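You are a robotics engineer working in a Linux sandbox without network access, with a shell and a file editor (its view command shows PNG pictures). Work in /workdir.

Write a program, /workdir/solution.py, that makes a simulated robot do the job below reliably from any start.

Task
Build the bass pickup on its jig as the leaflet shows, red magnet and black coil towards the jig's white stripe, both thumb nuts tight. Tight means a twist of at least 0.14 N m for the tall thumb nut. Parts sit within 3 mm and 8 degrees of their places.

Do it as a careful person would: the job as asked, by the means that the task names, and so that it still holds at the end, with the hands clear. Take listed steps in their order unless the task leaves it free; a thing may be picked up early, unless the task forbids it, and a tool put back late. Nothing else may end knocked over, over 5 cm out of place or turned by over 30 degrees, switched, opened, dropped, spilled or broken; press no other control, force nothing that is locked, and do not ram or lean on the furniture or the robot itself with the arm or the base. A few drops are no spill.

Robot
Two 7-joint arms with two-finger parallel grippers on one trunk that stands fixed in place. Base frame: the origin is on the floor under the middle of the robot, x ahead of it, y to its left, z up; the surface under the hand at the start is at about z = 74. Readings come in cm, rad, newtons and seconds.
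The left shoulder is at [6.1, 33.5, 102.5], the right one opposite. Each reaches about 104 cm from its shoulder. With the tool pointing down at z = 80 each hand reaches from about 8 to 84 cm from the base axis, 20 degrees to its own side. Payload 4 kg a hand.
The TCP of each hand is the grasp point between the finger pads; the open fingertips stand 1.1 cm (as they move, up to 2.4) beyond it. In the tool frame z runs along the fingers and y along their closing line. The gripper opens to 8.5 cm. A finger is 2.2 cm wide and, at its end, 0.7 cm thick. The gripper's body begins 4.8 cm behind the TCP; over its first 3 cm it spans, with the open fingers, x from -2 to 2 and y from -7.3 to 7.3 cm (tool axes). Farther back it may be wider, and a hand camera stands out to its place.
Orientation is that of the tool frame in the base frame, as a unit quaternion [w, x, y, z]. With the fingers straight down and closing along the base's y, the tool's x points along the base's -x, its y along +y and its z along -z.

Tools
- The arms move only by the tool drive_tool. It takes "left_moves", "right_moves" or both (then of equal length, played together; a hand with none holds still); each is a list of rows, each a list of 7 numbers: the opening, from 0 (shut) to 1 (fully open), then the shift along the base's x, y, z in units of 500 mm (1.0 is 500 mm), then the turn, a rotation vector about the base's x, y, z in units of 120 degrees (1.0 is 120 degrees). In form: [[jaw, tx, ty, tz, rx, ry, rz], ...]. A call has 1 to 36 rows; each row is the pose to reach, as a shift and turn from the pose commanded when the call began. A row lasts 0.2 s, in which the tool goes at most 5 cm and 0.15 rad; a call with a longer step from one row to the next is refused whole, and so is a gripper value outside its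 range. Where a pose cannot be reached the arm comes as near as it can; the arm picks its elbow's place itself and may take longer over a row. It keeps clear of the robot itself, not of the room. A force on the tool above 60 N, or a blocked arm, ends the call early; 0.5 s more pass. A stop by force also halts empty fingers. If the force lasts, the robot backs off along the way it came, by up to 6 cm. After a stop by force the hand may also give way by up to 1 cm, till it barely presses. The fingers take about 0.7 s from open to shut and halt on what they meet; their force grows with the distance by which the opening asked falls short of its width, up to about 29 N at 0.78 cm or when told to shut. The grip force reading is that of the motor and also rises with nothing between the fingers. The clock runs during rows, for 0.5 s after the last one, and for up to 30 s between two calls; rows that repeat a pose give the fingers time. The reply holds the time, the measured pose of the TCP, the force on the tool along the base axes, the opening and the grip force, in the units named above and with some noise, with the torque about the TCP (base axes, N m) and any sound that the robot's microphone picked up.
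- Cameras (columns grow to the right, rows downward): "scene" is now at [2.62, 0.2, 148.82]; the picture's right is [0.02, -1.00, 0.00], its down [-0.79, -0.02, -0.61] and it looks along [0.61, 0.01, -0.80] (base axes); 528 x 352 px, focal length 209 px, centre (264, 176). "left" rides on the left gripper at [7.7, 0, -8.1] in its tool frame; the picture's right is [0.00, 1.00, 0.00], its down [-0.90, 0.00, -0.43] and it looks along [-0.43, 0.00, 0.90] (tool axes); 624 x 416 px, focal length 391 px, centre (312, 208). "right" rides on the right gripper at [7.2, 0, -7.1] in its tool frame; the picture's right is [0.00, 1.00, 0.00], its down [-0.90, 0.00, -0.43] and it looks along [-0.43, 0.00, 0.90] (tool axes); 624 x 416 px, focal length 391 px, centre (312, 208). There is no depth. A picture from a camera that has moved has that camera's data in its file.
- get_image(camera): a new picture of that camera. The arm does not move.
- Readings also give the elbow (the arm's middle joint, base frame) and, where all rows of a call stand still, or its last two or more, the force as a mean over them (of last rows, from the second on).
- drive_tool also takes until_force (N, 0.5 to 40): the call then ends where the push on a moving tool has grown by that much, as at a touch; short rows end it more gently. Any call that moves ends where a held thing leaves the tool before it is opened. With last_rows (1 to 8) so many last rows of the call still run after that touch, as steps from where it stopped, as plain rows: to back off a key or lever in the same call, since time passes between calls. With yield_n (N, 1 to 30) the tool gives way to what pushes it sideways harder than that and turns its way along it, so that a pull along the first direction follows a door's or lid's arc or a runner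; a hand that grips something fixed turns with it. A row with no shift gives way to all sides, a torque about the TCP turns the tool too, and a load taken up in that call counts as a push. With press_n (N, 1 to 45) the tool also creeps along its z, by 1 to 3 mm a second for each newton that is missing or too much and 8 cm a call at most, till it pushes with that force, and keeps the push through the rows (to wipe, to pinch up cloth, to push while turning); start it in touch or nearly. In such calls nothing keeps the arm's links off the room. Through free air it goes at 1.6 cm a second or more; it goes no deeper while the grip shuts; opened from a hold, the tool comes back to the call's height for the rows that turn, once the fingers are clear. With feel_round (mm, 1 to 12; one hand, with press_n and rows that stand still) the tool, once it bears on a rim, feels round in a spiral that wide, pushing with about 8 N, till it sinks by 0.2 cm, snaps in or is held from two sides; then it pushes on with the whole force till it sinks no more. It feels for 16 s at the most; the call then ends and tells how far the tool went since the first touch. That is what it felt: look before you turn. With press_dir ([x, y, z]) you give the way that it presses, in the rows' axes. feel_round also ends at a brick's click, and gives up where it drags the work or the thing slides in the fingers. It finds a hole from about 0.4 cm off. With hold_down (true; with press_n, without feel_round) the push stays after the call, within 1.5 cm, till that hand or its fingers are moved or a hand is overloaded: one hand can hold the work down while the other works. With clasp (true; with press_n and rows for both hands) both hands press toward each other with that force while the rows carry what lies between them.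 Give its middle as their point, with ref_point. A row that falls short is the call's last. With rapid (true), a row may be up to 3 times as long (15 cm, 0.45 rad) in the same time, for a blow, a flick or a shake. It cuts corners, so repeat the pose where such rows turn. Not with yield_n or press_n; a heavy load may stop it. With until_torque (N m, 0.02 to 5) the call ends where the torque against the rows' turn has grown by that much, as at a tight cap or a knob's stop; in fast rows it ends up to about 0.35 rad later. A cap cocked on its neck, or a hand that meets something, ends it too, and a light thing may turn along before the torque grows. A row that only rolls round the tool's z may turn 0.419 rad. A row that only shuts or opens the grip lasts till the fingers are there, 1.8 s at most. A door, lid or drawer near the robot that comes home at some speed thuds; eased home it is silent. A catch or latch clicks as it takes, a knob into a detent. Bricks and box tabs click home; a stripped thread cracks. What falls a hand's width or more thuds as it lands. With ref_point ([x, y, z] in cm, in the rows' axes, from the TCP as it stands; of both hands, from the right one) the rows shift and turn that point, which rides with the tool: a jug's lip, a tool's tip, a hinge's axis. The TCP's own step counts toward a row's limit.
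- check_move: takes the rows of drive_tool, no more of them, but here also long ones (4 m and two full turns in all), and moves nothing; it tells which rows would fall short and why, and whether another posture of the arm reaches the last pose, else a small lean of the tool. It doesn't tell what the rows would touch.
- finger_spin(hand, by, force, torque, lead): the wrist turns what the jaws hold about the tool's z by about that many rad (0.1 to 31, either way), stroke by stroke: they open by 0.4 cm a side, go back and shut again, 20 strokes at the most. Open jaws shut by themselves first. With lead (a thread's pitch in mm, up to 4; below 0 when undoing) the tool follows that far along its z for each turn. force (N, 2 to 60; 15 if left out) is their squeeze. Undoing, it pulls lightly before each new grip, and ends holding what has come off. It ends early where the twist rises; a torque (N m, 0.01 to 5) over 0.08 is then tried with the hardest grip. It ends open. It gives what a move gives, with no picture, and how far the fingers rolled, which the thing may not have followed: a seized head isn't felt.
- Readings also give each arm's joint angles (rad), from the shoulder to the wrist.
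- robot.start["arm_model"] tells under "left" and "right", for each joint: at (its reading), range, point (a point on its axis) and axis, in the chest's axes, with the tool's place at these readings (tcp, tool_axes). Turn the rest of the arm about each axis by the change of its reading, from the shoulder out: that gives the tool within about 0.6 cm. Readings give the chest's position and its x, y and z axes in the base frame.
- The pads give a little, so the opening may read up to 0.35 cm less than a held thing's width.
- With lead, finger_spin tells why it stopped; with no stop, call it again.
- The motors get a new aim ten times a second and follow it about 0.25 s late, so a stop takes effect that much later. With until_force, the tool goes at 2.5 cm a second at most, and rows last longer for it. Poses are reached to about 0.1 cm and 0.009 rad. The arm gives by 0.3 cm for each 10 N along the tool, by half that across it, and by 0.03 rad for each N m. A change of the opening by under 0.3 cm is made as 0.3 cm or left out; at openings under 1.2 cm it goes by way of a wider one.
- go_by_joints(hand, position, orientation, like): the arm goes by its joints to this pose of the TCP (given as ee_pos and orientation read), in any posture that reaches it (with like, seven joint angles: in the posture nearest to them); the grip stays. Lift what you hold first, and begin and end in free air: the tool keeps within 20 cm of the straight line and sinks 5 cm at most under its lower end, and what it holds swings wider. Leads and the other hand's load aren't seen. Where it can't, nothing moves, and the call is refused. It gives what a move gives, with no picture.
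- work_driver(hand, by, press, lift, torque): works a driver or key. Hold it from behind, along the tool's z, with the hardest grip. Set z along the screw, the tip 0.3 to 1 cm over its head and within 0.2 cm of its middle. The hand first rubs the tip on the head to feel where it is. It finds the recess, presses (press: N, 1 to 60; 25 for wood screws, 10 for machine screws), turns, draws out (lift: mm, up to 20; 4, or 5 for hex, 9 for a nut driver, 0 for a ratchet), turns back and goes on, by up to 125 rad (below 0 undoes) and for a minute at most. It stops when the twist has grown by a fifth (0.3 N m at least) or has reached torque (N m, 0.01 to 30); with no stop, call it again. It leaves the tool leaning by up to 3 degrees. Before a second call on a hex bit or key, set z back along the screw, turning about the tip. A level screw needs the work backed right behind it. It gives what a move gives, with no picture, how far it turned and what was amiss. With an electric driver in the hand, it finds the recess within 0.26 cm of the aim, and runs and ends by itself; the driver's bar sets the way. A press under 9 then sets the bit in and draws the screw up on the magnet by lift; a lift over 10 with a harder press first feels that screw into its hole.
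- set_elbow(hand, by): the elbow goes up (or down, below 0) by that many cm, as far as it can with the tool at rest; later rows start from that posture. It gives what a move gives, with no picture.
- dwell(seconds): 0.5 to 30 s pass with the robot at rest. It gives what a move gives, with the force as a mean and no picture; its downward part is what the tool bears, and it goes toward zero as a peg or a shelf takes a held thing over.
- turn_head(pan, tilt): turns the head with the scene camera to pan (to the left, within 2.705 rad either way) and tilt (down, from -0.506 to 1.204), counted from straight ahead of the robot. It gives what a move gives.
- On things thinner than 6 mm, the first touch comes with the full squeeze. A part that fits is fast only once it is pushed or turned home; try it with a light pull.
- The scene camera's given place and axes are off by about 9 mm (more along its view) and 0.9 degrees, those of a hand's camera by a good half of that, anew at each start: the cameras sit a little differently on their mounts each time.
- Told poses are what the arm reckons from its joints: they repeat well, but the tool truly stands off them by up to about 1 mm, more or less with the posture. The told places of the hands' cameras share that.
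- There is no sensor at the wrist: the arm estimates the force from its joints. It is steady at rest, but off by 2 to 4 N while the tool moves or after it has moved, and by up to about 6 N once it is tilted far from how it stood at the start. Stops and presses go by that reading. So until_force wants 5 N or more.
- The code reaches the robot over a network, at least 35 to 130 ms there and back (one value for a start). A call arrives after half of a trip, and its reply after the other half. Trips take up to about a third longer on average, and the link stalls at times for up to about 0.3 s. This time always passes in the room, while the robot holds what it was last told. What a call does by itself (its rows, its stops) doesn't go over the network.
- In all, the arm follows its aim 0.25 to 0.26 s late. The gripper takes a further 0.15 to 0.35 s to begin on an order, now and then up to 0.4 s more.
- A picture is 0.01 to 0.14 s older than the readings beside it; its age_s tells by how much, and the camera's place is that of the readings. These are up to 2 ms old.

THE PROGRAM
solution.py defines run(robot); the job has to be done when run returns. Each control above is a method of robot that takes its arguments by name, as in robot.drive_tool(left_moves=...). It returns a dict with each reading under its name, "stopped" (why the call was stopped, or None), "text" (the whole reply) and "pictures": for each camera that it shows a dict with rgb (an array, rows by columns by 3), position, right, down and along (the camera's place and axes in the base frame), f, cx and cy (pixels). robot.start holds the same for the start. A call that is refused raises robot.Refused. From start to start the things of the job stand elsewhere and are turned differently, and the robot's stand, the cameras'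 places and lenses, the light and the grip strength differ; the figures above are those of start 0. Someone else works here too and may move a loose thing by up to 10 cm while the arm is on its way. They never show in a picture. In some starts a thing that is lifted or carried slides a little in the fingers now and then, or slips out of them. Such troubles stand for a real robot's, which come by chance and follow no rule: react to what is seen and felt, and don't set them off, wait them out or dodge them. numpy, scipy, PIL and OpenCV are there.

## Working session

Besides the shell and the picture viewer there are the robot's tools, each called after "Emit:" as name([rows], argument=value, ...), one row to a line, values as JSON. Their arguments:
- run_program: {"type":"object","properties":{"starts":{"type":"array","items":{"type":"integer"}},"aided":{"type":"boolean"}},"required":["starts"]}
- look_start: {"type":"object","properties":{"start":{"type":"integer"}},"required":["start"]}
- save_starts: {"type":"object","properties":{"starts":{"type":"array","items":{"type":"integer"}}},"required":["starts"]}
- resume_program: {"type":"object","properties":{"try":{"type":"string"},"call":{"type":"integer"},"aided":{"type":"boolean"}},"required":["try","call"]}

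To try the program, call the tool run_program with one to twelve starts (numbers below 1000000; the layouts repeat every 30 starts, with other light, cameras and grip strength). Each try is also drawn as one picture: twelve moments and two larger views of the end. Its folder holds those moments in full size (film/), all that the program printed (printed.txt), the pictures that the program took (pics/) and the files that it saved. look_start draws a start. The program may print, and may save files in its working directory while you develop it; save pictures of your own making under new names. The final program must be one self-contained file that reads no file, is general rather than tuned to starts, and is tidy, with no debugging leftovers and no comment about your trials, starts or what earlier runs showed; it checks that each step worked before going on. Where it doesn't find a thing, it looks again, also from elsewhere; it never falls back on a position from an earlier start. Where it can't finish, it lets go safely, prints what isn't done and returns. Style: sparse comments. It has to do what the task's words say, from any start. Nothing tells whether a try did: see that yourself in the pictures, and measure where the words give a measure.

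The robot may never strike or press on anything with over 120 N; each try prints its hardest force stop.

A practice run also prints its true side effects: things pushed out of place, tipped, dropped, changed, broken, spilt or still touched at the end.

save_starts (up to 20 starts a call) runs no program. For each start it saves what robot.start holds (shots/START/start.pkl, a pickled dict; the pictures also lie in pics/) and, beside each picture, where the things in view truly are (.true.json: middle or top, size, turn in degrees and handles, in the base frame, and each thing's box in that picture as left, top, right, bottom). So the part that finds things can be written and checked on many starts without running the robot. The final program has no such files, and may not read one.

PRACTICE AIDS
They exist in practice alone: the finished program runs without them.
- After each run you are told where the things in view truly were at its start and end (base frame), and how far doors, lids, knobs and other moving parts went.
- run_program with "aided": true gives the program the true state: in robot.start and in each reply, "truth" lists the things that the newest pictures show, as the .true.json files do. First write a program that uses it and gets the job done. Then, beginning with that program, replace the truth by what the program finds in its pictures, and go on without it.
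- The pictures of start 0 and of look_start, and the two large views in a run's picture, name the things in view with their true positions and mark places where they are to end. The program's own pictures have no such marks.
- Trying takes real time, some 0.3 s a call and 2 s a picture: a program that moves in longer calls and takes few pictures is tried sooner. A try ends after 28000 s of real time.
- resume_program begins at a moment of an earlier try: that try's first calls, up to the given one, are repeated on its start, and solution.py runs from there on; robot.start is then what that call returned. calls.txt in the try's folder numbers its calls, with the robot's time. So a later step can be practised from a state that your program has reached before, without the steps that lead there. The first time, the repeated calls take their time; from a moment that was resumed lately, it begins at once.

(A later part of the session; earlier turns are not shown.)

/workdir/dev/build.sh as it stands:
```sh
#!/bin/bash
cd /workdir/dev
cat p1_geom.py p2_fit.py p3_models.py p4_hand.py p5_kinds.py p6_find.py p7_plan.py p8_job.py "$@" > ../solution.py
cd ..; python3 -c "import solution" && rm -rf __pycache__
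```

```bash
cd /workdir; cat dev/p7_plan.py
```

```text
# ---------------------------------------------------------------- planning

@functools.lru_cache(maxsize=None)
def hand_skin(gap):
    """Points on the hand, and the room that each of them wants."""
    boxes = finger_boxes(gap)
    parts = [(boxes_skin(boxes[0:2] + boxes[4:6], 0.35), 0.0), (boxes_skin(boxes[2:4] + boxes[6:8], 0.8), 0.4),
             (boxes_skin(BODY_BOXES, 1.4), 0.7)]
    return np.vstack([points for points, _ in parts]), np.concatenate([np.full(len(p), room) for p, room in parts])


class Load:
    """A thing in the fingers, with its pose in the tool's frame."""

    def __init__(self, thing, t, width):
        self.thing, self.pose, self.width = thing, t, width


class Plan:
    def __init__(self, cost, hand, hold, twin, opening, goal, drop):
        self.cost, self.hand, self.hold, self.twin = cost, hand, hold, twin
        self.opening, self.goal, self.drop = opening, goal, drop


def cheapest(options, rate):
    """The best of (least cost, option) pairs. rate gives (further cost, detail), or None for a useless option."""
    best = None
    for least, option in sorted(options, key=lambda pair: pair[0]):
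        if best is not None and best[0] <= least + 0.05:
            break
        rated = rate(option)
        if rated is not None and (best is None or least + rated[0] < best[0]):
            best = least + rated[0], option, rated[1]
    return best


class Room:
    """What is known of the table and of everything on it."""

    def __init__(self):
        self.table = TABLE
        self.boards, self.furniture = Shape(), Shape()
        self.jig = None
        self.things = []
        self.dbg = []

    def solids(self, without=(), loose=True, furniture=True):
        s = Shape().add(self.furniture, np.eye(4), edges=False) if furniture else Shape()
        for thing in self.things + [self.jig] * (self.jig is not None):
            if thing not in without and (loose or thing.placed):
                s.add(thing.lie.shape, thing.pose, edges=False)
        return s

    def support(self, points):
        """The heights of the table, boards and work under points."""
        return np.maximum(self.boards.heights(points, self.table), self.solids(furniture=False, loose=False).heights(points, 0))

    def settled(self, lie, t):
        """The pose in which a thing would come to rest at this place."""
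        level = flat(*t[:2, 3], 0, yaw_of(t))
        under = self.support(apply(level, lie.sole)) - lie.sole[:, 2] + lie.sole[:, 2].min()
        if np.ptp(self.support(apply(level, lie.sole))) < 0.05 or len(lie.twins) > 2:
            return shifted(level, under.max() * Z)
        rolling = (0, 0) if lie.rolls else (-0.6, 0.6)
        z, a, b = optimize.linprog([1, *lie.middle[:2]], -np.column_stack([np.ones(len(under)), lie.sole[:, :2]]), -under,
                                   bounds=[(None, None), (-0.6, 0.6), rolling]).x
        return level @ pose(z * Z, frame((-a, -b, 1), X))

    def refine(self, thing, views, sigmas=MEDIUM, instead_of=None):
        """Fits a loose thing to the views, resting on its support if that fits as well as any other pose."""
        lie, screen = thing.lie, self.solids([thing, instead_of])
        views = [view for view in views if view.shows(thing.outline).mean() > 0.35]
        turns = np.array((0.003,) * 3 if len(lie.twins) > 2 else (0.003 if lie.rolls else 0.2, 0.2, 0.1))
        result = fit(lie.shape, thing.pose, views, turned_doubt(thing.pose, (0.5, 0.5, 0.5), turns), sigmas, screen)
        rest = self.settled(lie, result.pose)
        if angle_between(rest[:3, 2], Z) < 0.01:
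            doubt = turned_doubt(rest, (0.3, 0.3, 0.02), np.minimum(turns, (0.002, 0.002, 1)))
        else:
            doubt = turned_doubt(rest, (0.3, 0.3, 0.06), np.minimum(turns, (0.04, 0.04, 1)))
        resting = fit(lie.shape, rest, views, doubt, FINE, screen)
        if resting.score > result.score - (0.08 if lie.rolls else 0.04):
            result = resting
        thing.pose, thing.score = result.pose, result.score * min(1.0, result.seen / 1.2)
        return thing

    def crowded(self, thing):
        """Whether a thing would take up the room of another, or lie sunk in the table."""
        points = np.vstack([thing.outline, apply(thing.pose, thing.lie.face - 0.2 * Z)])
        inside = np.minimum(self.solids([thing]).distance(points), self.boards.distance(points))
        return (np.minimum(inside, points[:, 2] - self.table) < -0.2).mean() > 0.12

    def on_bolt(self, point):
        return np.linalg.norm(np.abs(apply(inv(self.jig.pose), point))[:2] - (BOLT, 0)) < 1.2

    def candidates(self, kind, views, near=None, reach=30.0):
        """Things of a kind that the views show and that are not known yet, the surest first."""
        found = []
        for lie in kind.lies:
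            charts = [Chart(view, self.table + 0.3 + lie.top, near, reach) for view in views]
            tried = []
            for _, chart, point, yaw in scan(charts, lie, 2 + 2 * kind.count, 0.2, kind.colour)[:8 + 8 * kind.count]:
                if any(np.linalg.norm(point - other) < 0.6 and abs(wrap(yaw - way, 2 * np.pi / len(lie.twins))) < 0.3
                       for other, way in tried):
                    continue
                tried.append((point, yaw))
                eye, z = chart.view.camera[:3, 3], self.support(point[None])[0]
                point = eye + (point - eye) * (z + lie.top - eye[2]) / (point[2] - eye[2])
                thing = Thing(kind, lie, self.settled(lie, flat(*point, yaw)))
                if self.solids().distance(point[None] - 0.1 * Z)[0] < -0.05 or self.on_bolt(point):
                    continue
                self.refine(thing, views, COARSE if lie.radius > 3 else MEDIUM)
                thing.share = colour_share(thing, views)
                if thing.share > 0.3 and not self.crowded(thing):
                    found.append(thing)
        return sorted(found, key=lambda thing: -thing.score)

    def find_boards(self, views):
        for middle, length, width, yaw in Ground(views, self.table + BOARD).patches(wooden, 0.5):
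            if length * width > 200:
                fits = [(fit(shape, flat(*middle, self.table, yaw + k * np.pi / 2), views,
                             (0.5, 0.5, 0.005, 0.0005, 0.0005, 0.05), COARSE), shape) for shape in BOARDS for k in range(4)]
                best, shape = max(fits, key=lambda pair: pair[0].score)
                self.dbg.append((best.pose[:2,3].round(1).tolist(),round(np.degrees(yaw_of(best.pose))),np.sort([f.score for f,_ in fits])[-2:].round(2).tolist()))
                if best.score > 0.3:
                    self.boards.add(shape, best.pose, edges=False)

    def find_furniture(self, views):
        """Boxes in whatever else hides the table."""
        ground = Ground(views, self.table)
        known = self.solids().add(self.boards, np.eye(4), edges=False).distance(ground.points.reshape(-1, 3) + 0.4 * Z)
        for middle, length, width, yaw in ground.patches(covered, 0.7, known.reshape(ground.points.shape[:2]) > 1.6):
            if length * width > 20:
                box = Shape().solid(length - 0.6, width - 0.6, 0, 0, 11 if length * width < 90 else 27)
                self.furniture.add(box, flat(*middle, self.table, yaw), edges=False)
                self.dbg.append((middle.round(1).tolist(),round(float(length),1),round(float(width),1),round(np.degrees(yaw))))

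    def clearance(self, tool, gaps, solids):
        """How far the hand stays from the solids, and how far from the table and its boards."""
        beside = below = 2.0
        for gap in gaps:
            skin, room = hand_skin(round(gap, 1))
            points = apply(tool, skin)
            beside = min(beside, (solids.distance(points) - room).min())
            below = min(below, (np.minimum(points[:, 2] - self.table, self.boards.distance(points)) - room).min())
        return beside, below

    def free_for(self, hand, margin=0.6):
        """A test of whether the hand, and what it holds, can pass through a pose."""
        load = hand.load
        solids = self.solids([load.thing] if load else [])

        def free(tool):
            if min(self.clearance(tool, [hand.gap], solids)) < margin:
                return False
            if load is None:
                return True
            points = apply(tool @ load.pose, load.thing.lie.outline)
            return min(solids.distance(points).min(), self.boards.distance(points).min(),
                       points[:, 2].min() - self.table) >= margin

        return free

    @staticmethod
    def twist(hand, tool):
        """The cost of having the camera anywhere but on the far side of the hand."""
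        outward = (tool[:3, 3] - hand.arm.shoulder)[:2]
        return 0.05 * angle_between(outward, np.cross(tool[:3, 1], -Z)[:2]) ** 2

    def best_pick(self, hand, thing, hold, solids):
        def rate(twin):
            tool = thing.pose @ twin @ hold.tool
            posture = hand.arm.posture(tool)
            if posture is None or hand.arm.posture(shifted(tool, 5 * Z)) is None:
                return None
            best = None
            for side, extra in ((0.9, 0), (0.5, 0.3), (0.3, 0.8)):
                opening = min(hold.width + 2 * side, FULL_GAP)
                beside, below = self.clearance(tool, (opening, (opening + hold.width) / 2, hold.width), solids)
                cost = posture[1] + extra + 3 * max(0, 0.5 - beside)
                if beside > 0.05 and below > -0.03 and (best is None or cost < best[0]):
                    best = cost, opening
                if beside > 0.5 and below > -0.03:
                    break
            return best

        return cheapest([(self.twist(hand, thing.pose @ twin @ hold.tool), twin) for twin in thing.lie.twins], rate)

    def best_place(self, hand, hold, goals, highest_drop, solids):
        def rate(goal):
            tool = goal @ hold.tool
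            posture = hand.arm.posture(tool) if tool[2, 2] < -0.5 else None
            if posture is None or hand.arm.posture(shifted(tool, 5 * Z)) is None:
                return None
            for drop in np.arange(0, highest_drop + 0.01, 0.1):
                beside, below = self.clearance(shifted(tool, drop * Z), (hold.width, hold.width + RELEASE), solids)
                if beside > 0.08 and below > 0.05:
                    return posture[1] + 1.5 * drop, drop
            return None

        return cheapest([(cost + self.twist(hand, goal @ hold.tool), goal) for cost, goal in goals], rate)

    def plan(self, hands, thing, options, goals, highest_drop, loose=True):
        """The best way to take a thing to one of the (cost, pose) goals, or None."""
        solids = self.solids([thing], loose)

        def rate(option):
            hand, hold = option
            pick = self.best_pick(hand, thing, hold, solids)
            place = pick and self.best_place(hand, hold, goals, highest_drop, solids)
            return place and (pick[0] + place[0], (*pick[1:], *place[1:]))

        best = cheapest([(hold.cost + 0.4 * (hand.side == "left"), (hand, hold)) for hand in hands for hold in options], rate)
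        return best and Plan(best[0], *best[1], *best[2])

    def free_spots(self, thing, near, yaws, count=6):
        """(cost, pose) of bare places on the table near a point."""
        solids = self.solids([thing]).add(self.boards, np.eye(4), edges=False)
        grid = np.array(list(itertools.product(np.arange(30, 70, 2.5), np.arange(-60, 20, 2.5), [self.table + 0.4])))
        room = solids.distance(grid, 12.0) - thing.lie.radius
        costs = 0.03 * np.linalg.norm(grid[:, :2] - near, axis=1) + 0.25 * np.maximum(0, 7 - room)
        order = [i for i in np.argsort(costs) if room[i] > 2.5][:count * 4:4]
        return [(costs[i], flat(*grid[i, :2], self.table, yaw)) for i in order for yaw in yaws]
```

```bash
cd /workdir; cat dev/p8_job.py dev/harness.py dev/exp1.py
```

```text
# ---------------------------------------------------------------- the job

TOUCH = 6.5


def log(*words):
    pass


class Job:
    def __init__(self, robot):
        self.robot = robot
        self.hands = self.left, self.right = [Hand(robot, side) for side in SIDES]
        self.room = Room()
        self.out = set(SIDES)

    def park(self, hand):
        if hand.side in self.out:
            hand.travel(upright((30, 38 * hand.sign, TABLE + 26), np.pi), self.room.free_for(hand), FULL_GAP)
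            self.out.discard(hand.side)

    def go(self, hand, target, gap=None):
        for other in self.hands:
            if other is not hand:
                self.park(other)
        self.out.add(hand.side)
        hand.travel(target, self.room.free_for(hand), gap)

    def view_of(self, hand, point, distance, ways):
        """A picture of a point from the first of the (yaw, slant) ways that the arm can take, or None."""
        free = self.room.free_for(hand, 1.0)
        for yaw, slant in ways:
            target = hand.aimed(np.asarray(point, float), distance, np.radians(yaw), slant)
            posture = hand.arm.posture(target)
            if posture is not None and posture[1] < 0.8 and free(target):
                self.go(hand, target, FULL_GAP)
                return hand.look()
        return None

    def sweep(self, hand, xs, ys, distance):
        views = []
        for k, y in enumerate(ys):
            for x in xs[::1 - k % 2 * 2]:
                views.append(self.view_of(hand, (x, y, TABLE), distance, [(180, 0), (180, -0.2), (150, 0), (210, 0)]))
        return [view for view in views if view is not None]

    def survey(self):
        room, views = self.room, []
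        for hand, ys in ((self.left, (22, 0)), (self.right, (-44, -22))):
            own = self.sweep(hand, (38, 51, 64, 76), ys, 34)
            hand.grey = np.median(np.vstack([view.greys for view in own]), 0)
            views += own
        found = scan([Chart(view, TABLE + JIG_HEIGHT) for view in views], JIG.upright, 1, 0.2, JIG.colour)
        if not found:
            raise Trouble("the jig is not in sight")
        jig = flat(*found[0][2], found[0][3])
        room.jig = Thing(JIG, JIG.upright, jig)
        room.jig.placed = True
        for hand in (self.left, self.right):
            own = [view for view in views if view.hand is hand and view.shows(room.jig.outline).mean() > 0.6]
            for yaws, slants in (((180, 150, 210), (0.3, 0.15, 0)), ((90, 120), (0.6, 0.45, 0.3, 0.15, 0)),
                                 ((270, 300, 240), (0.6, 0.75, 0.45, 0.3))):
                own.append(self.view_of(hand, jig[:3, 3], 22, itertools.product(yaws, slants)))
            room.jig.pose = calibrate(hand, [view for view in own if view is not None], jig)
        room.jig.seat = room.jig.pose
        room.table = room.jig.position[2] - JIG_HEIGHT
        self.views = views
        room.find_boards(views)
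        for kind in PARTS:
            if kind is RED:
                room.find_furniture(views)
            self.add_things(kind, views)

    def add_things(self, kind, views, near=None, reach=30.0):
        room, added = self.room, []
        for thing in room.candidates(kind, views, near, reach):
            known = sum(other.kind is kind for other in room.things)
            if known < kind.count and thing.score > (0.36 if thing.lie.rolls else 0.46) and not room.crowded(thing):
                room.things.append(thing)
                added.append(thing)
        return added

    def above(self, hand, tool, rise, aside=0.0):
        """A free pose over a tool pose, shifted along the closing line towards the shoulder."""
        way = tool[:3, 1] * np.sign(tool[:3, 1] @ (hand.arm.shoulder - tool[:3, 3]))
        free = self.room.free_for(hand)
        for extra, offset in itertools.product((0, 1.5, 3, -1.5, 5), (aside, -aside, 0)):
            target = shifted(tool, (rise + extra) * Z + offset * way)
            if free(target) and hand.arm.posture(target) is not None:
                return target
        raise Trouble("there is no room above the part")

    def inspect(self, thing, plan):
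        """Looks at a thing from close by. False if it does not lie as was thought."""
        hand, before, lie = plan.hand, thing.pose, thing.lie
        views = []
        for rise, aside in ((8, 6), (3.5, 0)):
            self.go(hand, self.above(hand, thing.pose @ plan.twin @ plan.hold.tool, rise, aside), FULL_GAP)
            views.append(hand.look())
        rivals = [self.room.refine(Thing(thing.kind, other, thing.pose), views, COARSE, thing)
                  for other in thing.kind.lies if other is lie or lie in MAGNET_LIES]
        best = max(rivals, key=lambda rival: rival.score)
        thing.lie, thing.pose, thing.score = best.lie, best.pose, best.score
        last = fit(thing.lie.shape, thing.pose, views[-1:], np.ones(6), (), self.room.solids([thing])).score
        log("inspect", thing.kind.name, [r.score for r in rivals], last, difference(thing.pose, before), views=views, items=[(thing.lie.shape, thing.pose)])
        if min(last, thing.score) < (0.28 if lie.rolls else 0.4) or colour_share(thing, views[-1:]) < 0.25:
            self.room.things.remove(thing)
            self.add_things(thing.kind, views[-1:] * 2, before[:3, 3], 16)
            return False
        return thing.lie is lie and np.linalg.norm(difference(thing.pose, before)[:3]) < 0.6

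    def pick(self, thing, plan):
        hand, hold = plan.hand, plan.hold
        thing.pose = thing.pose @ plan.twin
        tool = thing.pose @ hold.tool
        up = unit(Z - tool[:3, 1] * tool[2, 1])
        clear = thing.outline[:, 2].max() - thing.position[2] + 0.6
        hand.drive([hand.tool], plan.opening)
        hand.drive(between(hand.tool, shifted(tool, min(clear, 3) * up), 0.5) + between(shifted(tool, min(clear, 3) * up), tool, 0.3),
                   rest=2, until_force=TOUCH)
        log("descended", difference(hand.tool, tool), hand.stopped, hand.gap)
        if hand.stopped and (hand.tool[:3, 3] - tool[:3, 3]) @ up > 0.2:
            raise Trouble(f"the fingers met something over the {thing.kind.name}")
        if np.linalg.norm(difference(hand.tool, tool)[:3]) > 0.1 and not hand.stopped:
            hand.move(tool, until_force=TOUCH)
        hand.grip(0)
        log("gripped", hand.gap, hold.width, hand.reading["gripper_force"], hand.reading["force"], difference(hand.tool, tool))
        if not -0.4 < hand.gap - hold.width < 0.25:
            raise Trouble(f"the fingers missed the {thing.kind.name}")
        slack = apply(inv(hand.tool), tool[:3, 3]) * (1, 0, 1)
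        hand.load = Load(thing, shifted(inv(hold.tool), slack), hold.width)
        hand.carry(between(hand.tool, shifted(hand.tool, 1.2 * up), 0.4) + [shifted(hand.tool, 2.5 * up)])
        log("lifted", hand.gap, hand.reading["force"])

    def see_load(self, hand, view, wide):
        load = hand.load
        shifts, turns = ((0.25, 0.06, 0.15), (0.012, 0.08, 0.012)) if wide else ((0.08, 0.05, 0.06), (0.008, 0.03, 0.008))
        result = fit(load.thing.lie.shape, view.tool @ load.pose, [view], turned_doubt(view.tool, shifts, turns),
                     COARSE if wide else MEDIUM)
        t = inv(view.tool) @ result.pose
        log("load", result.score, result.seen, difference(t, load.pose), np.sqrt(np.diag(result.covariance)))
        load.pose = t

    def see_base(self, hand, view, base):
        """How the thing that takes the load stands off its seat, as this view shows it."""
        screen = self.room.solids([base, hand.load.thing], furniture=False)
        screen.add(hand.load.thing.lie.shape, view.tool @ hand.load.pose, edges=False)
        result = fit(base.lie.shape, base.pose, [view], (0.15, 0.15, 0.03, 0.002, 0.002, 0.01), MEDIUM, screen)
        log("base", result.score, result.seen, difference(result.pose, base.seat), views=[view],
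            items=[(hand.load.thing.lie.shape, view.tool @ hand.load.pose, None), (base.lie.shape, result.pose, screen)])
        return flat(*result.pose[:3, 3], yaw_of(result.pose)) @ inv(base.seat)

    def insert(self, plan, base):
        hand, load = plan.hand, plan.hand.load
        thing, goal = load.thing, plan.goal
        kind = thing.kind

        def tool_at(height):
            return shifted(goal, height * Z) @ inv(load.pose)

        def height_now():
            return (hand.tool @ load.pose)[2, 3] - goal[2, 3]

        height = kind.entry + 1.3
        self.go(hand, tool_at(height))
        for k in range(4):
            view = hand.look()
            self.see_load(hand, view, k == 0)
            goal = self.see_base(hand, view, base) @ plan.goal
            error = difference(shifted(goal, height * Z), view.tool @ load.pose)
            log("error", error)
            if k and np.linalg.norm(error[:2]) < 0.06 and abs(error[5]) * thing.lie.radius < 0.06:
                break
            height = kind.entry + 0.3
            hand.carry(between(hand.tool, tool_at(height), 0.3, 0.03), until_force=TOUCH)
        hand.carry(between(hand.tool, tool_at(plan.drop - 0.15 * (plan.drop == 0)), 0.1), until_force=TOUCH)
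        log("descent", hand.stopped, height_now(), plan.drop, difference(goal, hand.tool @ load.pose), hand.reading["force"])
        if height_now() > plan.drop + 0.25:
            self.blocked(hand, plan, goal)
        thing.pose = thing.seat = plan.goal
        return goal

    def blocked(self, hand, plan, goal):
        raise Trouble("blocked")

    def release(self, hand):
        load, hand.load = hand.load, None
        hand.drive([hand.tool], load.width + RELEASE, rest=2)
        log("released", hand.gap, hand.reading["force"])
        hand.drive(between(hand.tool, shifted(hand.tool, 2.5 * Z), 0.5) + [shifted(hand.tool, 4 * Z)], rest=1)

    def set_down(self, plan):
        hand, load = plan.hand, plan.hand.load

        def tool_at(height):
            return shifted(plan.goal, height * Z) @ inv(load.pose)

        self.go(hand, tool_at(plan.drop + 1.5))
        view = hand.look()
        self.see_load(hand, view, True)
        log("held", views=[view], items=[(load.thing.lie.shape, view.tool @ load.pose)])
        hand.carry(between(hand.tool, tool_at(plan.drop + 0.4), 0.3, 0.03), until_force=TOUCH)
        hand.carry(between(hand.tool, tool_at(plan.drop - 0.02), 0.08), until_force=TOUCH)
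        log("set down", hand.stopped, difference(plan.goal, hand.tool @ load.pose), hand.reading["force"])
        self.release(hand)
        load.thing.pose = plan.goal


import pickle, os, time
np.set_printoptions(precision=3, suppress=True, linewidth=200)
DEV = dict(calls=0, n=0, truth={})
KINDS = PARTS


def overlay(view, items, scale=2):
    im = cv2.resize(view.rgb, None, fx=scale, fy=scale, interpolation=cv2.INTER_CUBIC)
    for item in items:
        p, uv, n, _ = edge_samples(view, item[0], item[1], item[2] if len(item) > 2 else None)
        if len(p) == 0: continue
        off, bel, best = match_edges(view, uv, n, 1.0)
        for u, b in zip(uv, best):
            cv2.circle(im, tuple(int(round(((x + 0.5) * scale - 0.5) * 16)) for x in u), 16, (0, 255, 0) if b > 0.3 else (255, 0, 255), -1, cv2.LINE_AA, 4)
    return im


def log(*words, views=(), items=()):
    def f(w):
        if isinstance(w, (float, np.floating)): return '%.2f' % w
        if isinstance(w, (list, tuple)): return '[' + ' '.join(f(x) for x in w) + ']'
        return str(w)
    tag = ''
    for v in views:
        DEV['n'] += 1; tag += ' <o%03d>' % DEV['n']
        cv2.imwrite('o%03d.jpg' % DEV['n'], overlay(v, items)[:, :, ::-1], [cv2.IMWRITE_JPEG_QUALITY, 88])
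    print('c%d' % DEV['calls'], *map(f, words), tag, flush=True)


def instrument(robot):
    for name in ('drive_tool', 'get_image', 'go_by_joints', 'finger_spin', 'dwell', 'check_move', 'set_elbow', 'turn_head'):
        def wrap_call(fn, name):
            def call(**k):
                DEV['calls'] += 1
                r = fn(**k)
                if name == 'get_image': DEV['truth'] = r.get('truth', [])
                return r
            return call
        setattr(robot, name, wrap_call(getattr(robot, name), name))


def save_state(job, label):
    room = job.room
    def th(t): return dict(kind=KINDS.index(t.kind), lie=t.kind.lies.index(t.lie), pose=t.pose, placed=t.placed, seat=getattr(t, 'seat', None), score=t.score)
    st = dict(calls=DEV['calls'], table=room.table, boards=room.boards.solids, furn=room.furniture.solids, jig=room.jig.pose,
              things=[th(t) for t in room.things], out=job.out,
              hands=[dict({k: getattr(h, k) for k in ('reading', 'told_turn', 'nominal', 'mount', 'jaw', 'grey')}, arm=h.arm.__dict__,
                          load=h.load and (room.things.index(h.load.thing), h.load.pose, h.load.width)) for h in job.hands])
    pickle.dump(st, open('state%03d.pkl' % DEV['calls'], 'wb'))
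    print('== state', DEV['calls'], label, flush=True)


def load_state(robot, path):
    st = pickle.load(open(path, 'rb'))
    job = Job.__new__(Job); job.robot = robot; job.out = st['out']; room = job.room = Room()
    DEV['calls'] = st['calls']
    room.table = st['table']; room.boards.solids = st['boards']; room.furniture.solids = st['furn']
    room.jig = Thing(JIG, JIG.upright, st['jig']); room.jig.placed = True; room.jig.seat = st['jig']
    for t in st['things']:
        k = KINDS[t['kind']]; x = Thing(k, k.lies[t['lie']], t['pose'], t['score']); x.placed = t['placed']; x.seat = t['seat']; room.things.append(x)
    job.hands = []
    for side, d in zip(SIDES, st['hands']):
        h = Hand.__new__(Hand); h.robot = robot; h.side = side; h.sign = 1 if side == 'left' else -1
        h.__dict__.update({k: v for k, v in d.items() if k not in ('arm', 'load')})
        h.arm = Arm.__new__(Arm); h.arm.__dict__.update(d['arm']); h.note({})
        h.load = d['load'] and Load(room.things[d['load'][0]], *d['load'][1:])
        job.hands.append(h)
    job.left, job.right = job.hands
    return job


def truth_of(*keys):
    return [(t['name'][:9], t['centre'], t['yaw'], t['tilt']) for t in DEV['truth'] if any(k in t['name'] for k in keys) and 'board' not in t['name']]


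def dump_survey(job):
    pickle.dump(dict(views=[dict(name='survey', side=v.hand.side, png=cv2.imencode('.png', v.rgb)[1], tool=v.tool, gap=v.gap, told=v.hand.told_turn) for v in job.views],
                     mounts={h.side: h.mount for h in job.hands}, jig=job.room.jig.pose), open('survey2.pkl', 'wb'))

def the(job, kind): return [t for t in job.room.things if t.kind is kind and not t.placed]
def placed(job, kind): return [t for t in job.room.things if t.kind is kind and t.placed]
def do(job, thing, seats, base):
    J = job.room.jig.pose
    goals = [(0, J @ flat(*s, a)) for s in seats for a in (0, np.pi)]
    for k in range(3):
        t0=time.time()
        plan = job.room.plan(job.hands, thing, thing.lie.holds, goals, thing.kind.drop)
        log('PLAN', thing.kind.name, plan.hand.side, plan.cost, np.degrees(plan.hold.lean), plan.hold.tool[:3,3], plan.opening, plan.drop, time.time()-t0)
        if job.inspect(thing, plan): break
        if thing not in job.room.things: thing = the(job, thing.kind)[-1]
    log(truth_of(thing.kind.name.split()[-1]), thing.position)
    job.pick(thing, plan)
    save_state(job, 'picked')
    job.insert(plan, base)
    job.release(plan.hand); thing.placed = True
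    plan.hand.grip(8.5)
    v = plan.hand.look()
    r = fit(thing.lie.shape, thing.pose, [v], (.1,.1,.2,.02,.02,.02), MEDIUM, job.room.solids([thing]))
    log('AFTER', r.score, difference(r.pose, thing.pose), truth_of(thing.kind.name.split()[-1]), views=[v], items=[(thing.lie.shape, r.pose)])
    save_state(job, 'placed ' + thing.kind.name)

def run(robot):
    instrument(robot)
    job = Job(robot)
    job.survey(); dump_survey(job)
    log(job.room.dbg, job.room.jig.position)
    for t in job.room.things: log(t.kind.name, t.kind.lies.index(t.lie), t.score, t.position)
    save_state(job, 'survey')
    do(job, the(job, PLATE)[0], [(0,0,0)], job.room.jig)
    plate = placed(job, PLATE)[0]
    do(job, the(job, RED)[0], [(0,-ROW,.15)], plate)
    do(job, the(job, BLUE)[0], [(0,ROW,.15)], plate)
    do(job, the(job, BLACK)[0], [(0,-ROW,1.15)], plate)
    do(job, the(job, CREAM)[0], [(0,ROW,1.15)], plate)
```

```bash
cd /workdir; dev/build.sh harness.py exp1.py
```

```text
(no output)
```

Emit:
run_program(starts=[2,9], aided=true)

```text
start 2: the program ran to its end; ended at 305 s after 146 calls; force stops 0; side effects: none; picture: runs/011_start2/film.png
truly, at the start (base frame, cm): brass base plate middle [69.5, 23.1, 76.8], turned 101.0 degrees; red bar magnet middle [45.9, 7.9, 74.5], turned -42.0 degrees; black coil middle [69.0, -22.8, 75.5], turned 119.0 degrees; pole piece middle [79.1, 3.2, 75.2], turned 52.0 degrees; pole piece middle [70.7, -35.9, 76.0], turned 128.0 degrees; pole piece middle [62.9, -40.9, 75.2], turned 108.0 degrees; pole piece middle [54.1, -6.2, 75.2], turned 51.0 degrees; blue bar magnet middle [58.4, -8.3, 74.5], turned 90.0 degrees; cream coil middle [74.0, -6.5, 74.7], turned 96.0 degrees; pole piece middle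 [75.9, -14.7, 75.2], turned -23.0 degrees; pole piece middle [82.7, -8.8, 75.2], turned -129.0 degrees; pole piece middle [75.1, 2.2, 75.2], turned 105.0 degrees; pole piece middle [53.0, -25.7, 75.2], turned 168.0 degrees; pickup cover middle [55.7, 25.4, 76.2], turned -19.0 degrees; tall thumb nut middle [50.1, -32.6, 74.8], turned 121.0 degrees; tall thumb nut middle [78.3, -37.0, 75.3], turned -54.0 degrees
truly, at the end (base frame, cm): brass base plate middle [66.5, -6.0, 76.8], turned -90.0 degrees; red bar magnet middle [65.3, -6.0, 75.9], turned 90.0 degrees; black coil middle [65.4, -6.0, 77.1], turned -90.0 degrees; pole piece middle [79.1, 3.2, 75.2], turned 52.0 degrees; pole piece middle [54.1, -6.2, 75.2], turned 51.0 degrees; blue bar magnet middle [67.7, -6.0, 75.9], turned 90.0 degrees; cream coil middle [67.7, -6.0, 77.1], turned 90.0 degrees; pole piece middle [75.9, -14.7, 75.2], turned -23.0 degrees; pole piece middle [82.7, -8.8, 75.2], turned -129.0 degrees; pole piece middle [75.1, 2.2, 75.2], turned 105.0 degrees; pickup cover middle [55.7, 25.4, 76.2], turned -19.0 degrees; tall thumb nut middle [50.1, -32.6, 74.8], turned 121.0 degrees; pole piece board middle [68.6, -27.5, 74.8], turned -90.0 degrees; cover board middle [69.8, 17.0, 74.7], turned -92.0 degrees; leaflet middle [95.9, -3.9, 87.3], turned -90.0 degrees; red cage nut middle [65.4, 56.2, 91.0], turned -90.0 degrees
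   2.899] 3.95 0.00 0.03 
c116 inspect black coil [0.82] 0.76 [-0.013 -0.009 -0.022  0.001  0.001 -0.002]  <o016> <o017>
c116 [[black coi [69.00 -22.80 75.50] 119.00 0] [cream coi [74.00 -6.50 74.70] 96.00 0]] [ 69.064 -22.784  74.764] 
c118 descended [-0.013 -0.044 -0.043  0.005 -0.002 -0.   ] None 3.96 
c119 gripped 2.12 2.15 30.00 [1.00 1.90 -1.10] [-0.013 -0.044 -0.043  0.005 -0.002 -0.   ] 
c120 lifted 2.12 [1.40 1.30 -1.40] 
== state 120 picked
c122 load 0.71 0.86 [ 0.039  0.019 -0.021 -0.005  0.003 -0.   ] [0.012 0.021 0.026 0.004 0.009 0.002] 
c122 base 0.76 0.40 [ 0.016 -0.038 -0.02  -0.001  0.     0.003]  <o018>
c122 error [-0.052 -0.182 -0.052 -0.006  0.007  0.004] 
c124 load 0.71 0.86 [ 0.001 -0.001 -0.005 -0.001  0.    -0.   ] [0.01  0.019 0.023 0.004 0.007 0.002] 
c124 base 0.79 0.40 [-0.029 -0.011 -0.036 -0.001  0.001  0.003]  <o019>
c124 error [-0.011  0.044 -0.063 -0.006 -0.     0.003] 
c125 descent None 0.06 0.00 [-0.008 -0.004 -0.063  0.002 -0.001 -0.005] [1.20 1.80 3.10] 
c126 released 2.59 [1.80 0.60 -0.20] 
c129 AFTER 0.81 [ 0.003 -0.05  -0.    -0.005 -0.002  0.007] [[black coi [65.40 -6.00 77.10] -90.00 0] [cream coi [74.00 -6.50 74.70] 96.00 0]]  <o020>
== state 129 placed black coil
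c129 PLAN cream coil right 2.83 -10.00 [0.336 0.    3.053] 3.15 1.00 12.65 
c133 inspect cream coil [0.87] 0.90 [ 0.009  0.039  0.029 -0.001 -0.     0.   ]  <o021> <o022>
c133 [[black coi [65.40 -6.00 77.10] -90.00 0] [cream coi [74.00 -6.50 74.70] 96.00 0]] [74.114 -6.476 74.012] 
c135 descended [-0.036 -0.013 -0.045  0.006  0.002  0.002] None 3.11 
c136 gripped 2.12 2.15 29.60 [0.90 2.70 -1.10] [-0.026 -0.013 -0.035  0.006  0.002  0.002] 
c137 lifted 2.12 [0.10 1.20 0.00] 
== state 137 picked
c139 load 0.82 0.78 [-0.018  0.016  0.005  0.001 -0.007  0.001] [0.014 0.016 0.026 0.006 0.01  0.002] 
c139 base 0.75 0.18 [-0.014 -0.043 -0.015 -0.    -0.     0.002]  <o023>
c139 error [-0.017 -0.004 -0.076  0.005 -0.002 -0.003] 
c141 load 0.82 0.78 [-0.003 -0.     0.001  0.    -0.     0.   ] [0.011 0.015 0.024 0.006 0.007 0.002] 
c141 base 0.74 0.19 [-0.028 -0.048 -0.019 -0.    -0.    -0.001]  <o024>
c141 error [-0.051  0.009  0.092  0.005  0.007  0.003] 
c142 descent None 1.04 1.00 [ 0.019 -0.007 -1.041 -0.004 -0.003  0.001] [1.20 0.90 -2.80] 
c143 released 2.59 [1.10 1.00 -2.40] 
c146 AFTER 0.81 [-0.001  0.023  0.193  0.009 -0.003 -0.003] [[black coi [65.40 -6.00 77.10] -90.00 0] [cream coi [67.70 -6.00 77.10] 90.00 0]]  <o025>
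== state 146 placed cream coil

start 9: the program crashed; ended at 284 s after 139 calls; force stops 0; side effects: none; picture: runs/011_start9/film.png
truly, at the start (base frame, cm): brass base plate middle [71.4, 12.0, 76.7], turned -145.0 degrees; red bar magnet middle [49.5, -4.8, 74.5], turned -9.0 degrees; black coil middle [46.6, -14.0, 74.7], turned 16.0 degrees; pole piece middle [68.8, -34.4, 76.0], turned -82.0 degrees; pole piece middle [53.7, 1.0, 75.2], turned -169.0 degrees; pole piece middle [62.2, -17.8, 74.8], turned 28.0 degrees; pole piece middle [71.5, -35.8, 76.0], turned 87.0 degrees; blue bar magnet middle [45.4, 20.1, 74.5], turned 69.0 degrees; cream coil middle [73.6, -12.5, 74.7], turned 30.0 degrees; pole piece middle [42.0, -27.9, 75.2], turned 41.0 degrees; pole piece middle [65.3, -24.7, 76.0], turned 146.0 degrees; pole piece middle [73.9, -42.4, 75.2], turned -177.0 degrees; pole piece middle [58.4, -39.1, 75.2], turned 179.0 degrees; pickup cover middle [47.8, 10.7, 76.2], turned -168.0 degrees; tall thumb nut middle [69.2, -23.9, 75.6], turned -71.0 degrees; tall thumb nut middle [48.4, -44.7, 74.8], turned -45.0 degrees
truly, at the end (base frame, cm): brass base plate middle [61.6, -6.1, 76.8], turned 90.0 degrees; red bar magnet middle [60.4, -6.0, 75.9], turned 90.0 degrees; black coil middle [60.4, -6.1, 77.1], turned 90.0 degrees; pole piece middle [53.7, 1.0, 75.2], turned -169.0 degrees; pole piece middle [62.2, -17.8, 74.8], turned 28.0 degrees; blue bar magnet middle [62.7, -6.1, 75.9], turned 90.0 degrees; cream coil middle [73.6, -12.5, 74.7], turned 30.0 degrees; pickup cover middle [47.8, 10.7, 76.2], turned -168.0 degrees; tall thumb nut middle [69.2, -23.9, 75.6], turned -71.0 degrees; tall thumb nut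 middle [48.4, -44.7, 74.8], turned -45.0 degrees; leaflet middle [92.0, -6.4, 87.3], turned -90.0 degrees; pole piece board middle [63.6, -27.5, 74.8], turned -90.0 degrees; cover board middle [63.1, 16.5, 74.7], turned -90.0 degrees; new valve middle [60.4, 49.7, 83.6], turned -90.0 degrees; red cage nut middle [60.4, 56.2, 91.0], turned -90.0 degrees; burnt valve middle [61.6, 35.5, 79.1], turned -90.0 degrees
truly, parts that move: valve amplifier tone knob turns from 0 (shut) to 300 (open) degrees: 0 at the start, 0 to 0 on the way, 0 at the end
0.001  0.002 -0.003]  <o019> <o020>
c122 [[black coi [46.60 -14.00 74.70] 16.00 0] [cream coi [73.60 -12.50 74.70] 30.00 0]] [ 46.655 -14.072  73.982] 
c124 descended [ 0.    -0.028 -0.011 -0.001 -0.005 -0.   ] None 3.93 
c125 gripped 2.11 2.15 33.60 [-0.40 -0.60 2.30] [ 0.    -0.028  0.009 -0.001 -0.007 -0.   ] 
c126 lifted 2.11 [0.80 -0.20 -2.30] 
== state 126 picked
c128 load 0.67 0.78 [-0.05   0.006  0.025  0.002 -0.018  0.001] [0.013 0.019 0.022 0.005 0.009 0.002] 
c128 base 0.81 0.40 [ 0.027 -0.094 -0.021 -0.001  0.     0.002]  <o021>
c128 error [ 0.025 -0.05   0.047  0.021 -0.002  0.004] 
c130 load 0.66 0.78 [ 0.011 -0.001 -0.022 -0.001  0.007 -0.   ] [0.01  0.017 0.021 0.005 0.007 0.002] 
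c130 base 0.82 0.36 [ 0.028 -0.092 -0.03  -0.001  0.001  0.001]  <o022>
c130 error [ 0.064 -0.024 -0.104 -0.005 -0.003 -0.006] 
c132 load 0.66 0.78 [ 0.01   0.002 -0.011  0.002  0.001  0.001] [0.01  0.017 0.021 0.005 0.007 0.002] 
c132 base 0.81 0.36 [ 0.046 -0.1   -0.026 -0.001  0.001  0.002]  <o023>
c132 error [-0.054 -0.016 -0.01  -0.004  0.004  0.004] 
c133 descent stopped in row 28 (right hand): the force on the tool changed by as much as was asked; the commanded pose now lies on the row's line, as far along as the tool got 0.08 0.00 [ 0.035 -0.004 -0.08   0.004 -0.006 -0.001] [0.00 1.20 2.30] 
c134 released 2.61 [0.00 1.30 1.80] 
c137 AFTER 0.80 [ 0.026 -0.105  0.035 -0.002  0.002  0.003] [[black coi [60.40 -6.10 77.10] 90.00 0] [cream coi [73.60 -12.50 74.70] 30.00 0]]  <o024>
== state 137 placed black coil
c137 PLAN cream coil right 2.37 -10.00 [1.536 0.    3.053] 3.95 1.00 10.45 
Traceback (most recent call last):
  File "solution.py", line 1507, in run
    do(job, the(job, CREAM)[0], [(0,ROW,1.15)], plate)
    ~~^^^^^^^^^^^^^^^^^^^^^^^^^^^^^^^^^^^^^^^^^^^^^^^^
  File "solution.py", line 1482, in do
    if job.inspect(thing, plan): break
       ~~~~~~~~~~~^^^^^^^^^^^^^
  File "solution.py", line 1283, in inspect
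    self.go(hand, self.above(hand, thing.pose @ plan.twin @ plan.hold.tool, rise, aside), FULL_GAP)
                  ~~~~~~~~~~^^^^^^^^^^^^^^^^^^^^^^^^^^^^^^^^^^^^^^^^^^^^^^^^^^^^^^^^^^^^
  File "solution.py", line 1276, in above
    raise Trouble("there is no room above the part")
<run_path>.Trouble: there is no room above the part
```

```bash
cd /workdir; cat runs/011_start2/printed.txt | cut -c1-230; ls runs/011_start2
```

```text
c58 [[[69.80 17.00] -92 [0.47 0.58]] [[68.70 -27.50] -90 [0.34 0.75]] [[90.60 43.20] 13.00 7.80 90] [[66.80 36.20] 8.00 7.50 90] [[90.10 -4.50] 8.20 45.50 0]] [66.639 -5.968 75.184] 
c58 base plate 0 0.66 [69.544 22.968 75.247] 
c58 cover 0 0.72 [55.922 25.428 74.565] 
c58 black coil 0 0.78 [ 69.077 -22.775  74.787] 
c58 cream coil 0 0.77 [74.104 -6.515 73.983] 
c58 red magnet 0 0.75 [45.978  7.892 73.99 ] 
c58 blue magnet 0 0.69 [58.41  -8.319 73.996] 
c58 thumb nut 1 0.59 [ 78.245 -36.808  74.485] 
c58 thumb nut 1 0.56 [ 50.175 -32.578  73.96 ] 
c58 pole piece 0 0.73 [79.155  3.237 73.965] 
c58 pole piece 0 0.68 [75.206  2.139 73.96 ] 
c58 pole piece 0 0.68 [54.12  -6.22  73.984] 
c58 pole piece 0 0.66 [82.718 -8.816 73.977] 
c58 pole piece 0 0.65 [ 53.055 -25.682  73.968] 
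c58 pole piece 0 0.62 [ 75.943 -14.702  73.972] 
c58 pole piece 0 0.60 [ 62.944 -40.934  73.957] 
c58 pole piece 0 0.55 [ 70.803 -35.878  74.752] 
== state 58 survey
c58 PLAN base plate left 0.65 0.00 [4.225 0.    2.963] 4.48 0.00 0.07 
c63 inspect base plate [0.76] 0.77 [-0.042  0.013  0.018 -0.008  0.004 -0.002]  <o001> <o002>
c63 [[brass bas [69.50 23.10 76.80] 101.00 7]] [69.503 22.981 75.265] 
c65 descended [-0.015  0.034  0.007  0.001 -0.001 -0.006] None 4.52 
c66 gripped 2.68 2.68 29.50 [0.60 0.60 0.70] [-0.005  0.044  0.027  0.001 -0.001 -0.006] 
c67 lifted 2.68 [0.60 0.20 -2.10] 
== state 67 picked
c70 load 0.66 0.49 [-0.052 -0.028  0.072  0.005 -0.003 -0.002] [0.005 0.044 0.025 0.006 0.005 0.002] 
c70 base 0.77 0.25 [-0.048 -0.     0.022 -0.     0.     0.002]  <o003>
c70 error [-0.157 -0.079  0.094 -0.001  0.008 -0.008] 
c72 load 0.68 0.49 [-0.007 -0.002 -0.     0.     0.    -0.001] [0.005 0.039 0.022 0.006 0.005 0.002] 
c72 base 0.77 0.29 [-0.019 -0.035  0.016  0.     0.     0.001]  <o004>
c72 error [ 0.006 -0.024  0.057 -0.005 -0.001 -0.   ] 
c73 descent None -0.01 0.00 [ 0.059  0.03   0.014  0.003 -0.001  0.001] [0.00 0.10 1.50] 
c74 released 3.11 [0.50 -0.40 0.60] 
c77 AFTER 0.66 [-0.028 -0.042 -0.088  0.009  0.001  0.001] [[brass bas [66.60 -6.00 76.80] -90.00 0]]  <o005>
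== state 77 placed base plate
c77 PLAN red magnet right 0.18 0.00 [-0.05  0.    2.83] 2.88 0.00 0.03 
c82 inspect red magnet [0.72 0.50] 0.77 [ 0.004  0.007 -0.024 -0.    -0.    -0.003]  <o006> <o007>
c82 [[red bar m [45.90 7.90 74.50] -42.00 0] [blue bar  [58.40 -8.30 74.50] 90.00 0]] [45.982  7.899 73.966] 
c84 descended [ 0.001 -0.007 -0.016 -0.001  0.007 -0.001] None 2.92 
c85 gripped 1.08 1.08 29.40 [1.90 1.80 -0.30] [ 0.011  0.003  0.004 -0.001  0.007 -0.001] 
c86 lifted 1.08 [1.30 1.50 -2.50] 
== state 86 picked
c88 load 0.67 0.59 [0.015 0.02  0.142 0.002 0.009 0.003] [0.014 0.052 0.077 0.012 0.011 0.003] 
c88 base 0.73 0.56 [-0.    -0.043 -0.004 -0.002  0.     0.002]  <o008>
c88 error [-0.048  0.007  0.136 -0.01  -0.003  0.001] 
c90 load 0.66 0.59 [-0.008 -0.002  0.007 -0.     0.002 -0.001] [0.012 0.034 0.046 0.009 0.008 0.003] 
c90 base 0.67 0.57 [-0.018 -0.027 -0.018 -0.002  0.     0.002]  <o009>
c90 error [-0.013 -0.054  0.057 -0.004 -0.003 -0.001] 
c91 descent None 0.02 0.00 [-0.069 -0.037 -0.023 -0.004  0.006 -0.   ] [1.10 1.80 0.90] 
c92 released 1.48 [2.00 1.70 -2.50] 
c95 AFTER 0.72 [ 0.066  0.017 -0.008  0.004  0.004  0.003] [[red bar m [65.50 -6.00 75.90] 90.00 0] [blue bar  [58.40 -8.30 74.50] 90.00 0]]  <o010>
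== state 95 placed red magnet
c95 PLAN blue magnet right 0.28 0.00 [-0.05  0.    2.83] 2.88 0.10 0.04 
c99 inspect blue magnet [0.76 0.54] 0.79 [-0.022 -0.005 -0.088 -0.004  0.053  0.001]  <o011> <o012>
c99 [[red bar m [65.50 -6.00 75.90] 90.00 0] [blue bar  [58.40 -8.30 74.50] 90.00 0]] [58.388 -8.325 73.908] 
c101 descended [-0.058  0.024  0.067  0.004 -0.002 -0.001] None 2.84 
c102 gripped 1.12 1.08 29.50 [0.30 0.50 -1.40] [-0.038 -0.066 -0.023  0.005 -0.004 -0.001] 
c103 lifted 1.12 [1.00 2.00 -2.60] 
== state 103 picked
c105 load 0.76 0.64 [ 0.022  0.009 -0.064 -0.006  0.001  0.003] [0.013 0.049 0.072 0.011 0.011 0.003] 
c105 base 0.69 0.54 [-0.022 -0.049 -0.029 -0.003 -0.001  0.002]  <o013>
c105 error [-0.016 -0.001 -0.145 -0.001  0.     0.002] 
c107 load 0.69 0.64 [-0.001  0.005 -0.011 -0.003  0.005  0.001] [0.011 0.033 0.045 0.009 0.008 0.003] 
c107 base 0.70 0.56 [-0.038 -0.036 -0.03  -0.003 -0.001  0.002]  <o014>
c107 error [-0.027 -0.027 -0.027 -0.006  0.004  0.003] 
c108 descent None 0.13 0.10 [-0.058 -0.028 -0.127  0.005  0.004 -0.006] [2.30 0.90 -0.70] 
c109 released 1.48 [2.10 0.50 -0.90] 
c112 AFTER 0.74 [-0.009  0.042  0.104  0.012 -0.003  0.007] [[red bar m [65.30 -6.00 75.90] 90.00 0] [blue bar  [67.70 -6.00 75.90] 91.00 0]]  <o015>
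== state 112 placed blue magnet
c112 PLAN black coil right 0.14 0.00 [-0.033  0.     2.899] 3.95 0.00 0.03 
c116 inspect black coil [0.82] 0.76 [-0.013 -0.009 -0.022  0.001  0.001 -0.002]  <o016> <o017>
c116 [[black coi [69.00 -22.80 75.50] 119.00 0] [cream coi [74.00 -6.50 74.70] 96.00 0]] [ 69.064 -22.784  74.764] 
c118 descended [-0.013 -0.044 -0.043  0.005 -0.002 -0.   ] None 3.96 
c119 gripped 2.12 2.15 30.00 [1.00 1.90 -1.10] [-0.013 -0.044 -0.043  0.005 -0.002 -0.   ] 
c120 lifted 2.12 [1.40 1.30 -1.40] 
== state 120 picked
c122 load 0.71 0.86 [ 0.039  0.019 -0.021 -0.005  0.003 -0.   ] [0.012 0.021 0.026 0.004 0.009 0.002] 
c122 base 0.76 0.40 [ 0.016 -0.038 -0.02  -0.001  0.     0.003]  <o018>
c122 error [-0.052 -0.182 -0.052 -0.006  0.007  0.004] 
c124 load 0.71 0.86 [ 0.001 -0.001 -0.005 -0.001  0.    -0.   ] [0.01  0.019 0.023 0.004 0.007 0.002] 
c124 base 0.79 0.40 [-0.029 -0.011 -0.036 -0.001  0.001  0.003]  <o019>
c124 error [-0.011  0.044 -0.063 -0.006 -0.     0.003] 
c125 descent None 0.06 0.00 [-0.008 -0.004 -0.063  0.002 -0.001 -0.005] [1.20 1.80 3.10] 
c126 released 2.59 [1.80 0.60 -0.20] 
c129 AFTER 0.81 [ 0.003 -0.05  -0.    -0.005 -0.002  0.007] [[black coi [65.40 -6.00 77.10] -90.00 0] [cream coi [74.00 -6.50 74.70] 96.00 0]]  <o020>
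== state 129 placed black coil
c129 PLAN cream coil right 2.83 -10.00 [0.336 0.    3.053] 3.15 1.00 12.65 
c133 inspect cream coil [0.87] 0.90 [ 0.009  0.039  0.029 -0.001 -0.     0.   ]  <o021> <o022>
c133 [[black coi [65.40 -6.00 77.10] -90.00 0] [cream coi [74.00 -6.50 74.70] 96.00 0]] [74.114 -6.476 74.012] 
c135 descended [-0.036 -0.013 -0.045  0.006  0.002  0.002] None 3.11 
c136 gripped 2.12 2.15 29.60 [0.90 2.70 -1.10] [-0.026 -0.013 -0.035  0.006  0.002  0.002] 
c137 lifted 2.12 [0.10 1.20 0.00] 
== state 137 picked
c139 load 0.82 0.78 [-0.018  0.016  0.005  0.001 -0.007  0.001] [0.014 0.016 0.026 0.006 0.01  0.002] 
c139 base 0.75 0.18 [-0.014 -0.043 -0.015 -0.    -0.     0.002]  <o023>
c139 error [-0.017 -0.004 -0.076  0.005 -0.002 -0.003] 
c141 load 0.82 0.78 [-0.003 -0.     0.001  0.    -0.     0.   ] [0.011 0.015 0.024 0.006 0.007 0.002] 
c141 base 0.74 0.19 [-0.028 -0.048 -0.019 -0.    -0.    -0.001]  <o024>
c141 error [-0.051  0.009  0.092  0.005  0.007  0.003] 
c142 descent None 1.04 1.00 [ 0.019 -0.007 -1.041 -0.004 -0.003  0.001] [1.20 0.90 -2.80] 
c143 released 2.59 [1.10 1.00 -2.40] 
c146 AFTER 0.81 [-0.001  0.023  0.193  0.009 -0.003 -0.003] [[black coi [65.40 -6.00 77.10] -90.00 0] [cream coi [67.70 -6.00 77.10] 90.00 0]]  <o025>
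== state 146 placed cream coil
calls.txt
film
film.png
o001.jpg
o002.jpg
o003.jpg
o004.jpg
o005.jpg
o006.jpg
o007.jpg
o008.jpg
o009.jpg
o010.jpg
o011.jpg
o012.jpg
o013.jpg
o014.jpg
o015.jpg
o016.jpg
o017.jpg
o018.jpg
o019.jpg
o020.jpg
o021.jpg
o022.jpg
o023.jpg
o024.jpg
o025.jpg
pics
printed.txt
solution.py
state058.pkl
state067.pkl
state077.pkl
state086.pkl
state095.pkl
state103.pkl
state112.pkl
state120.pkl
state129.pkl
state137.pkl
state146.pkl
survey2.pkl
```

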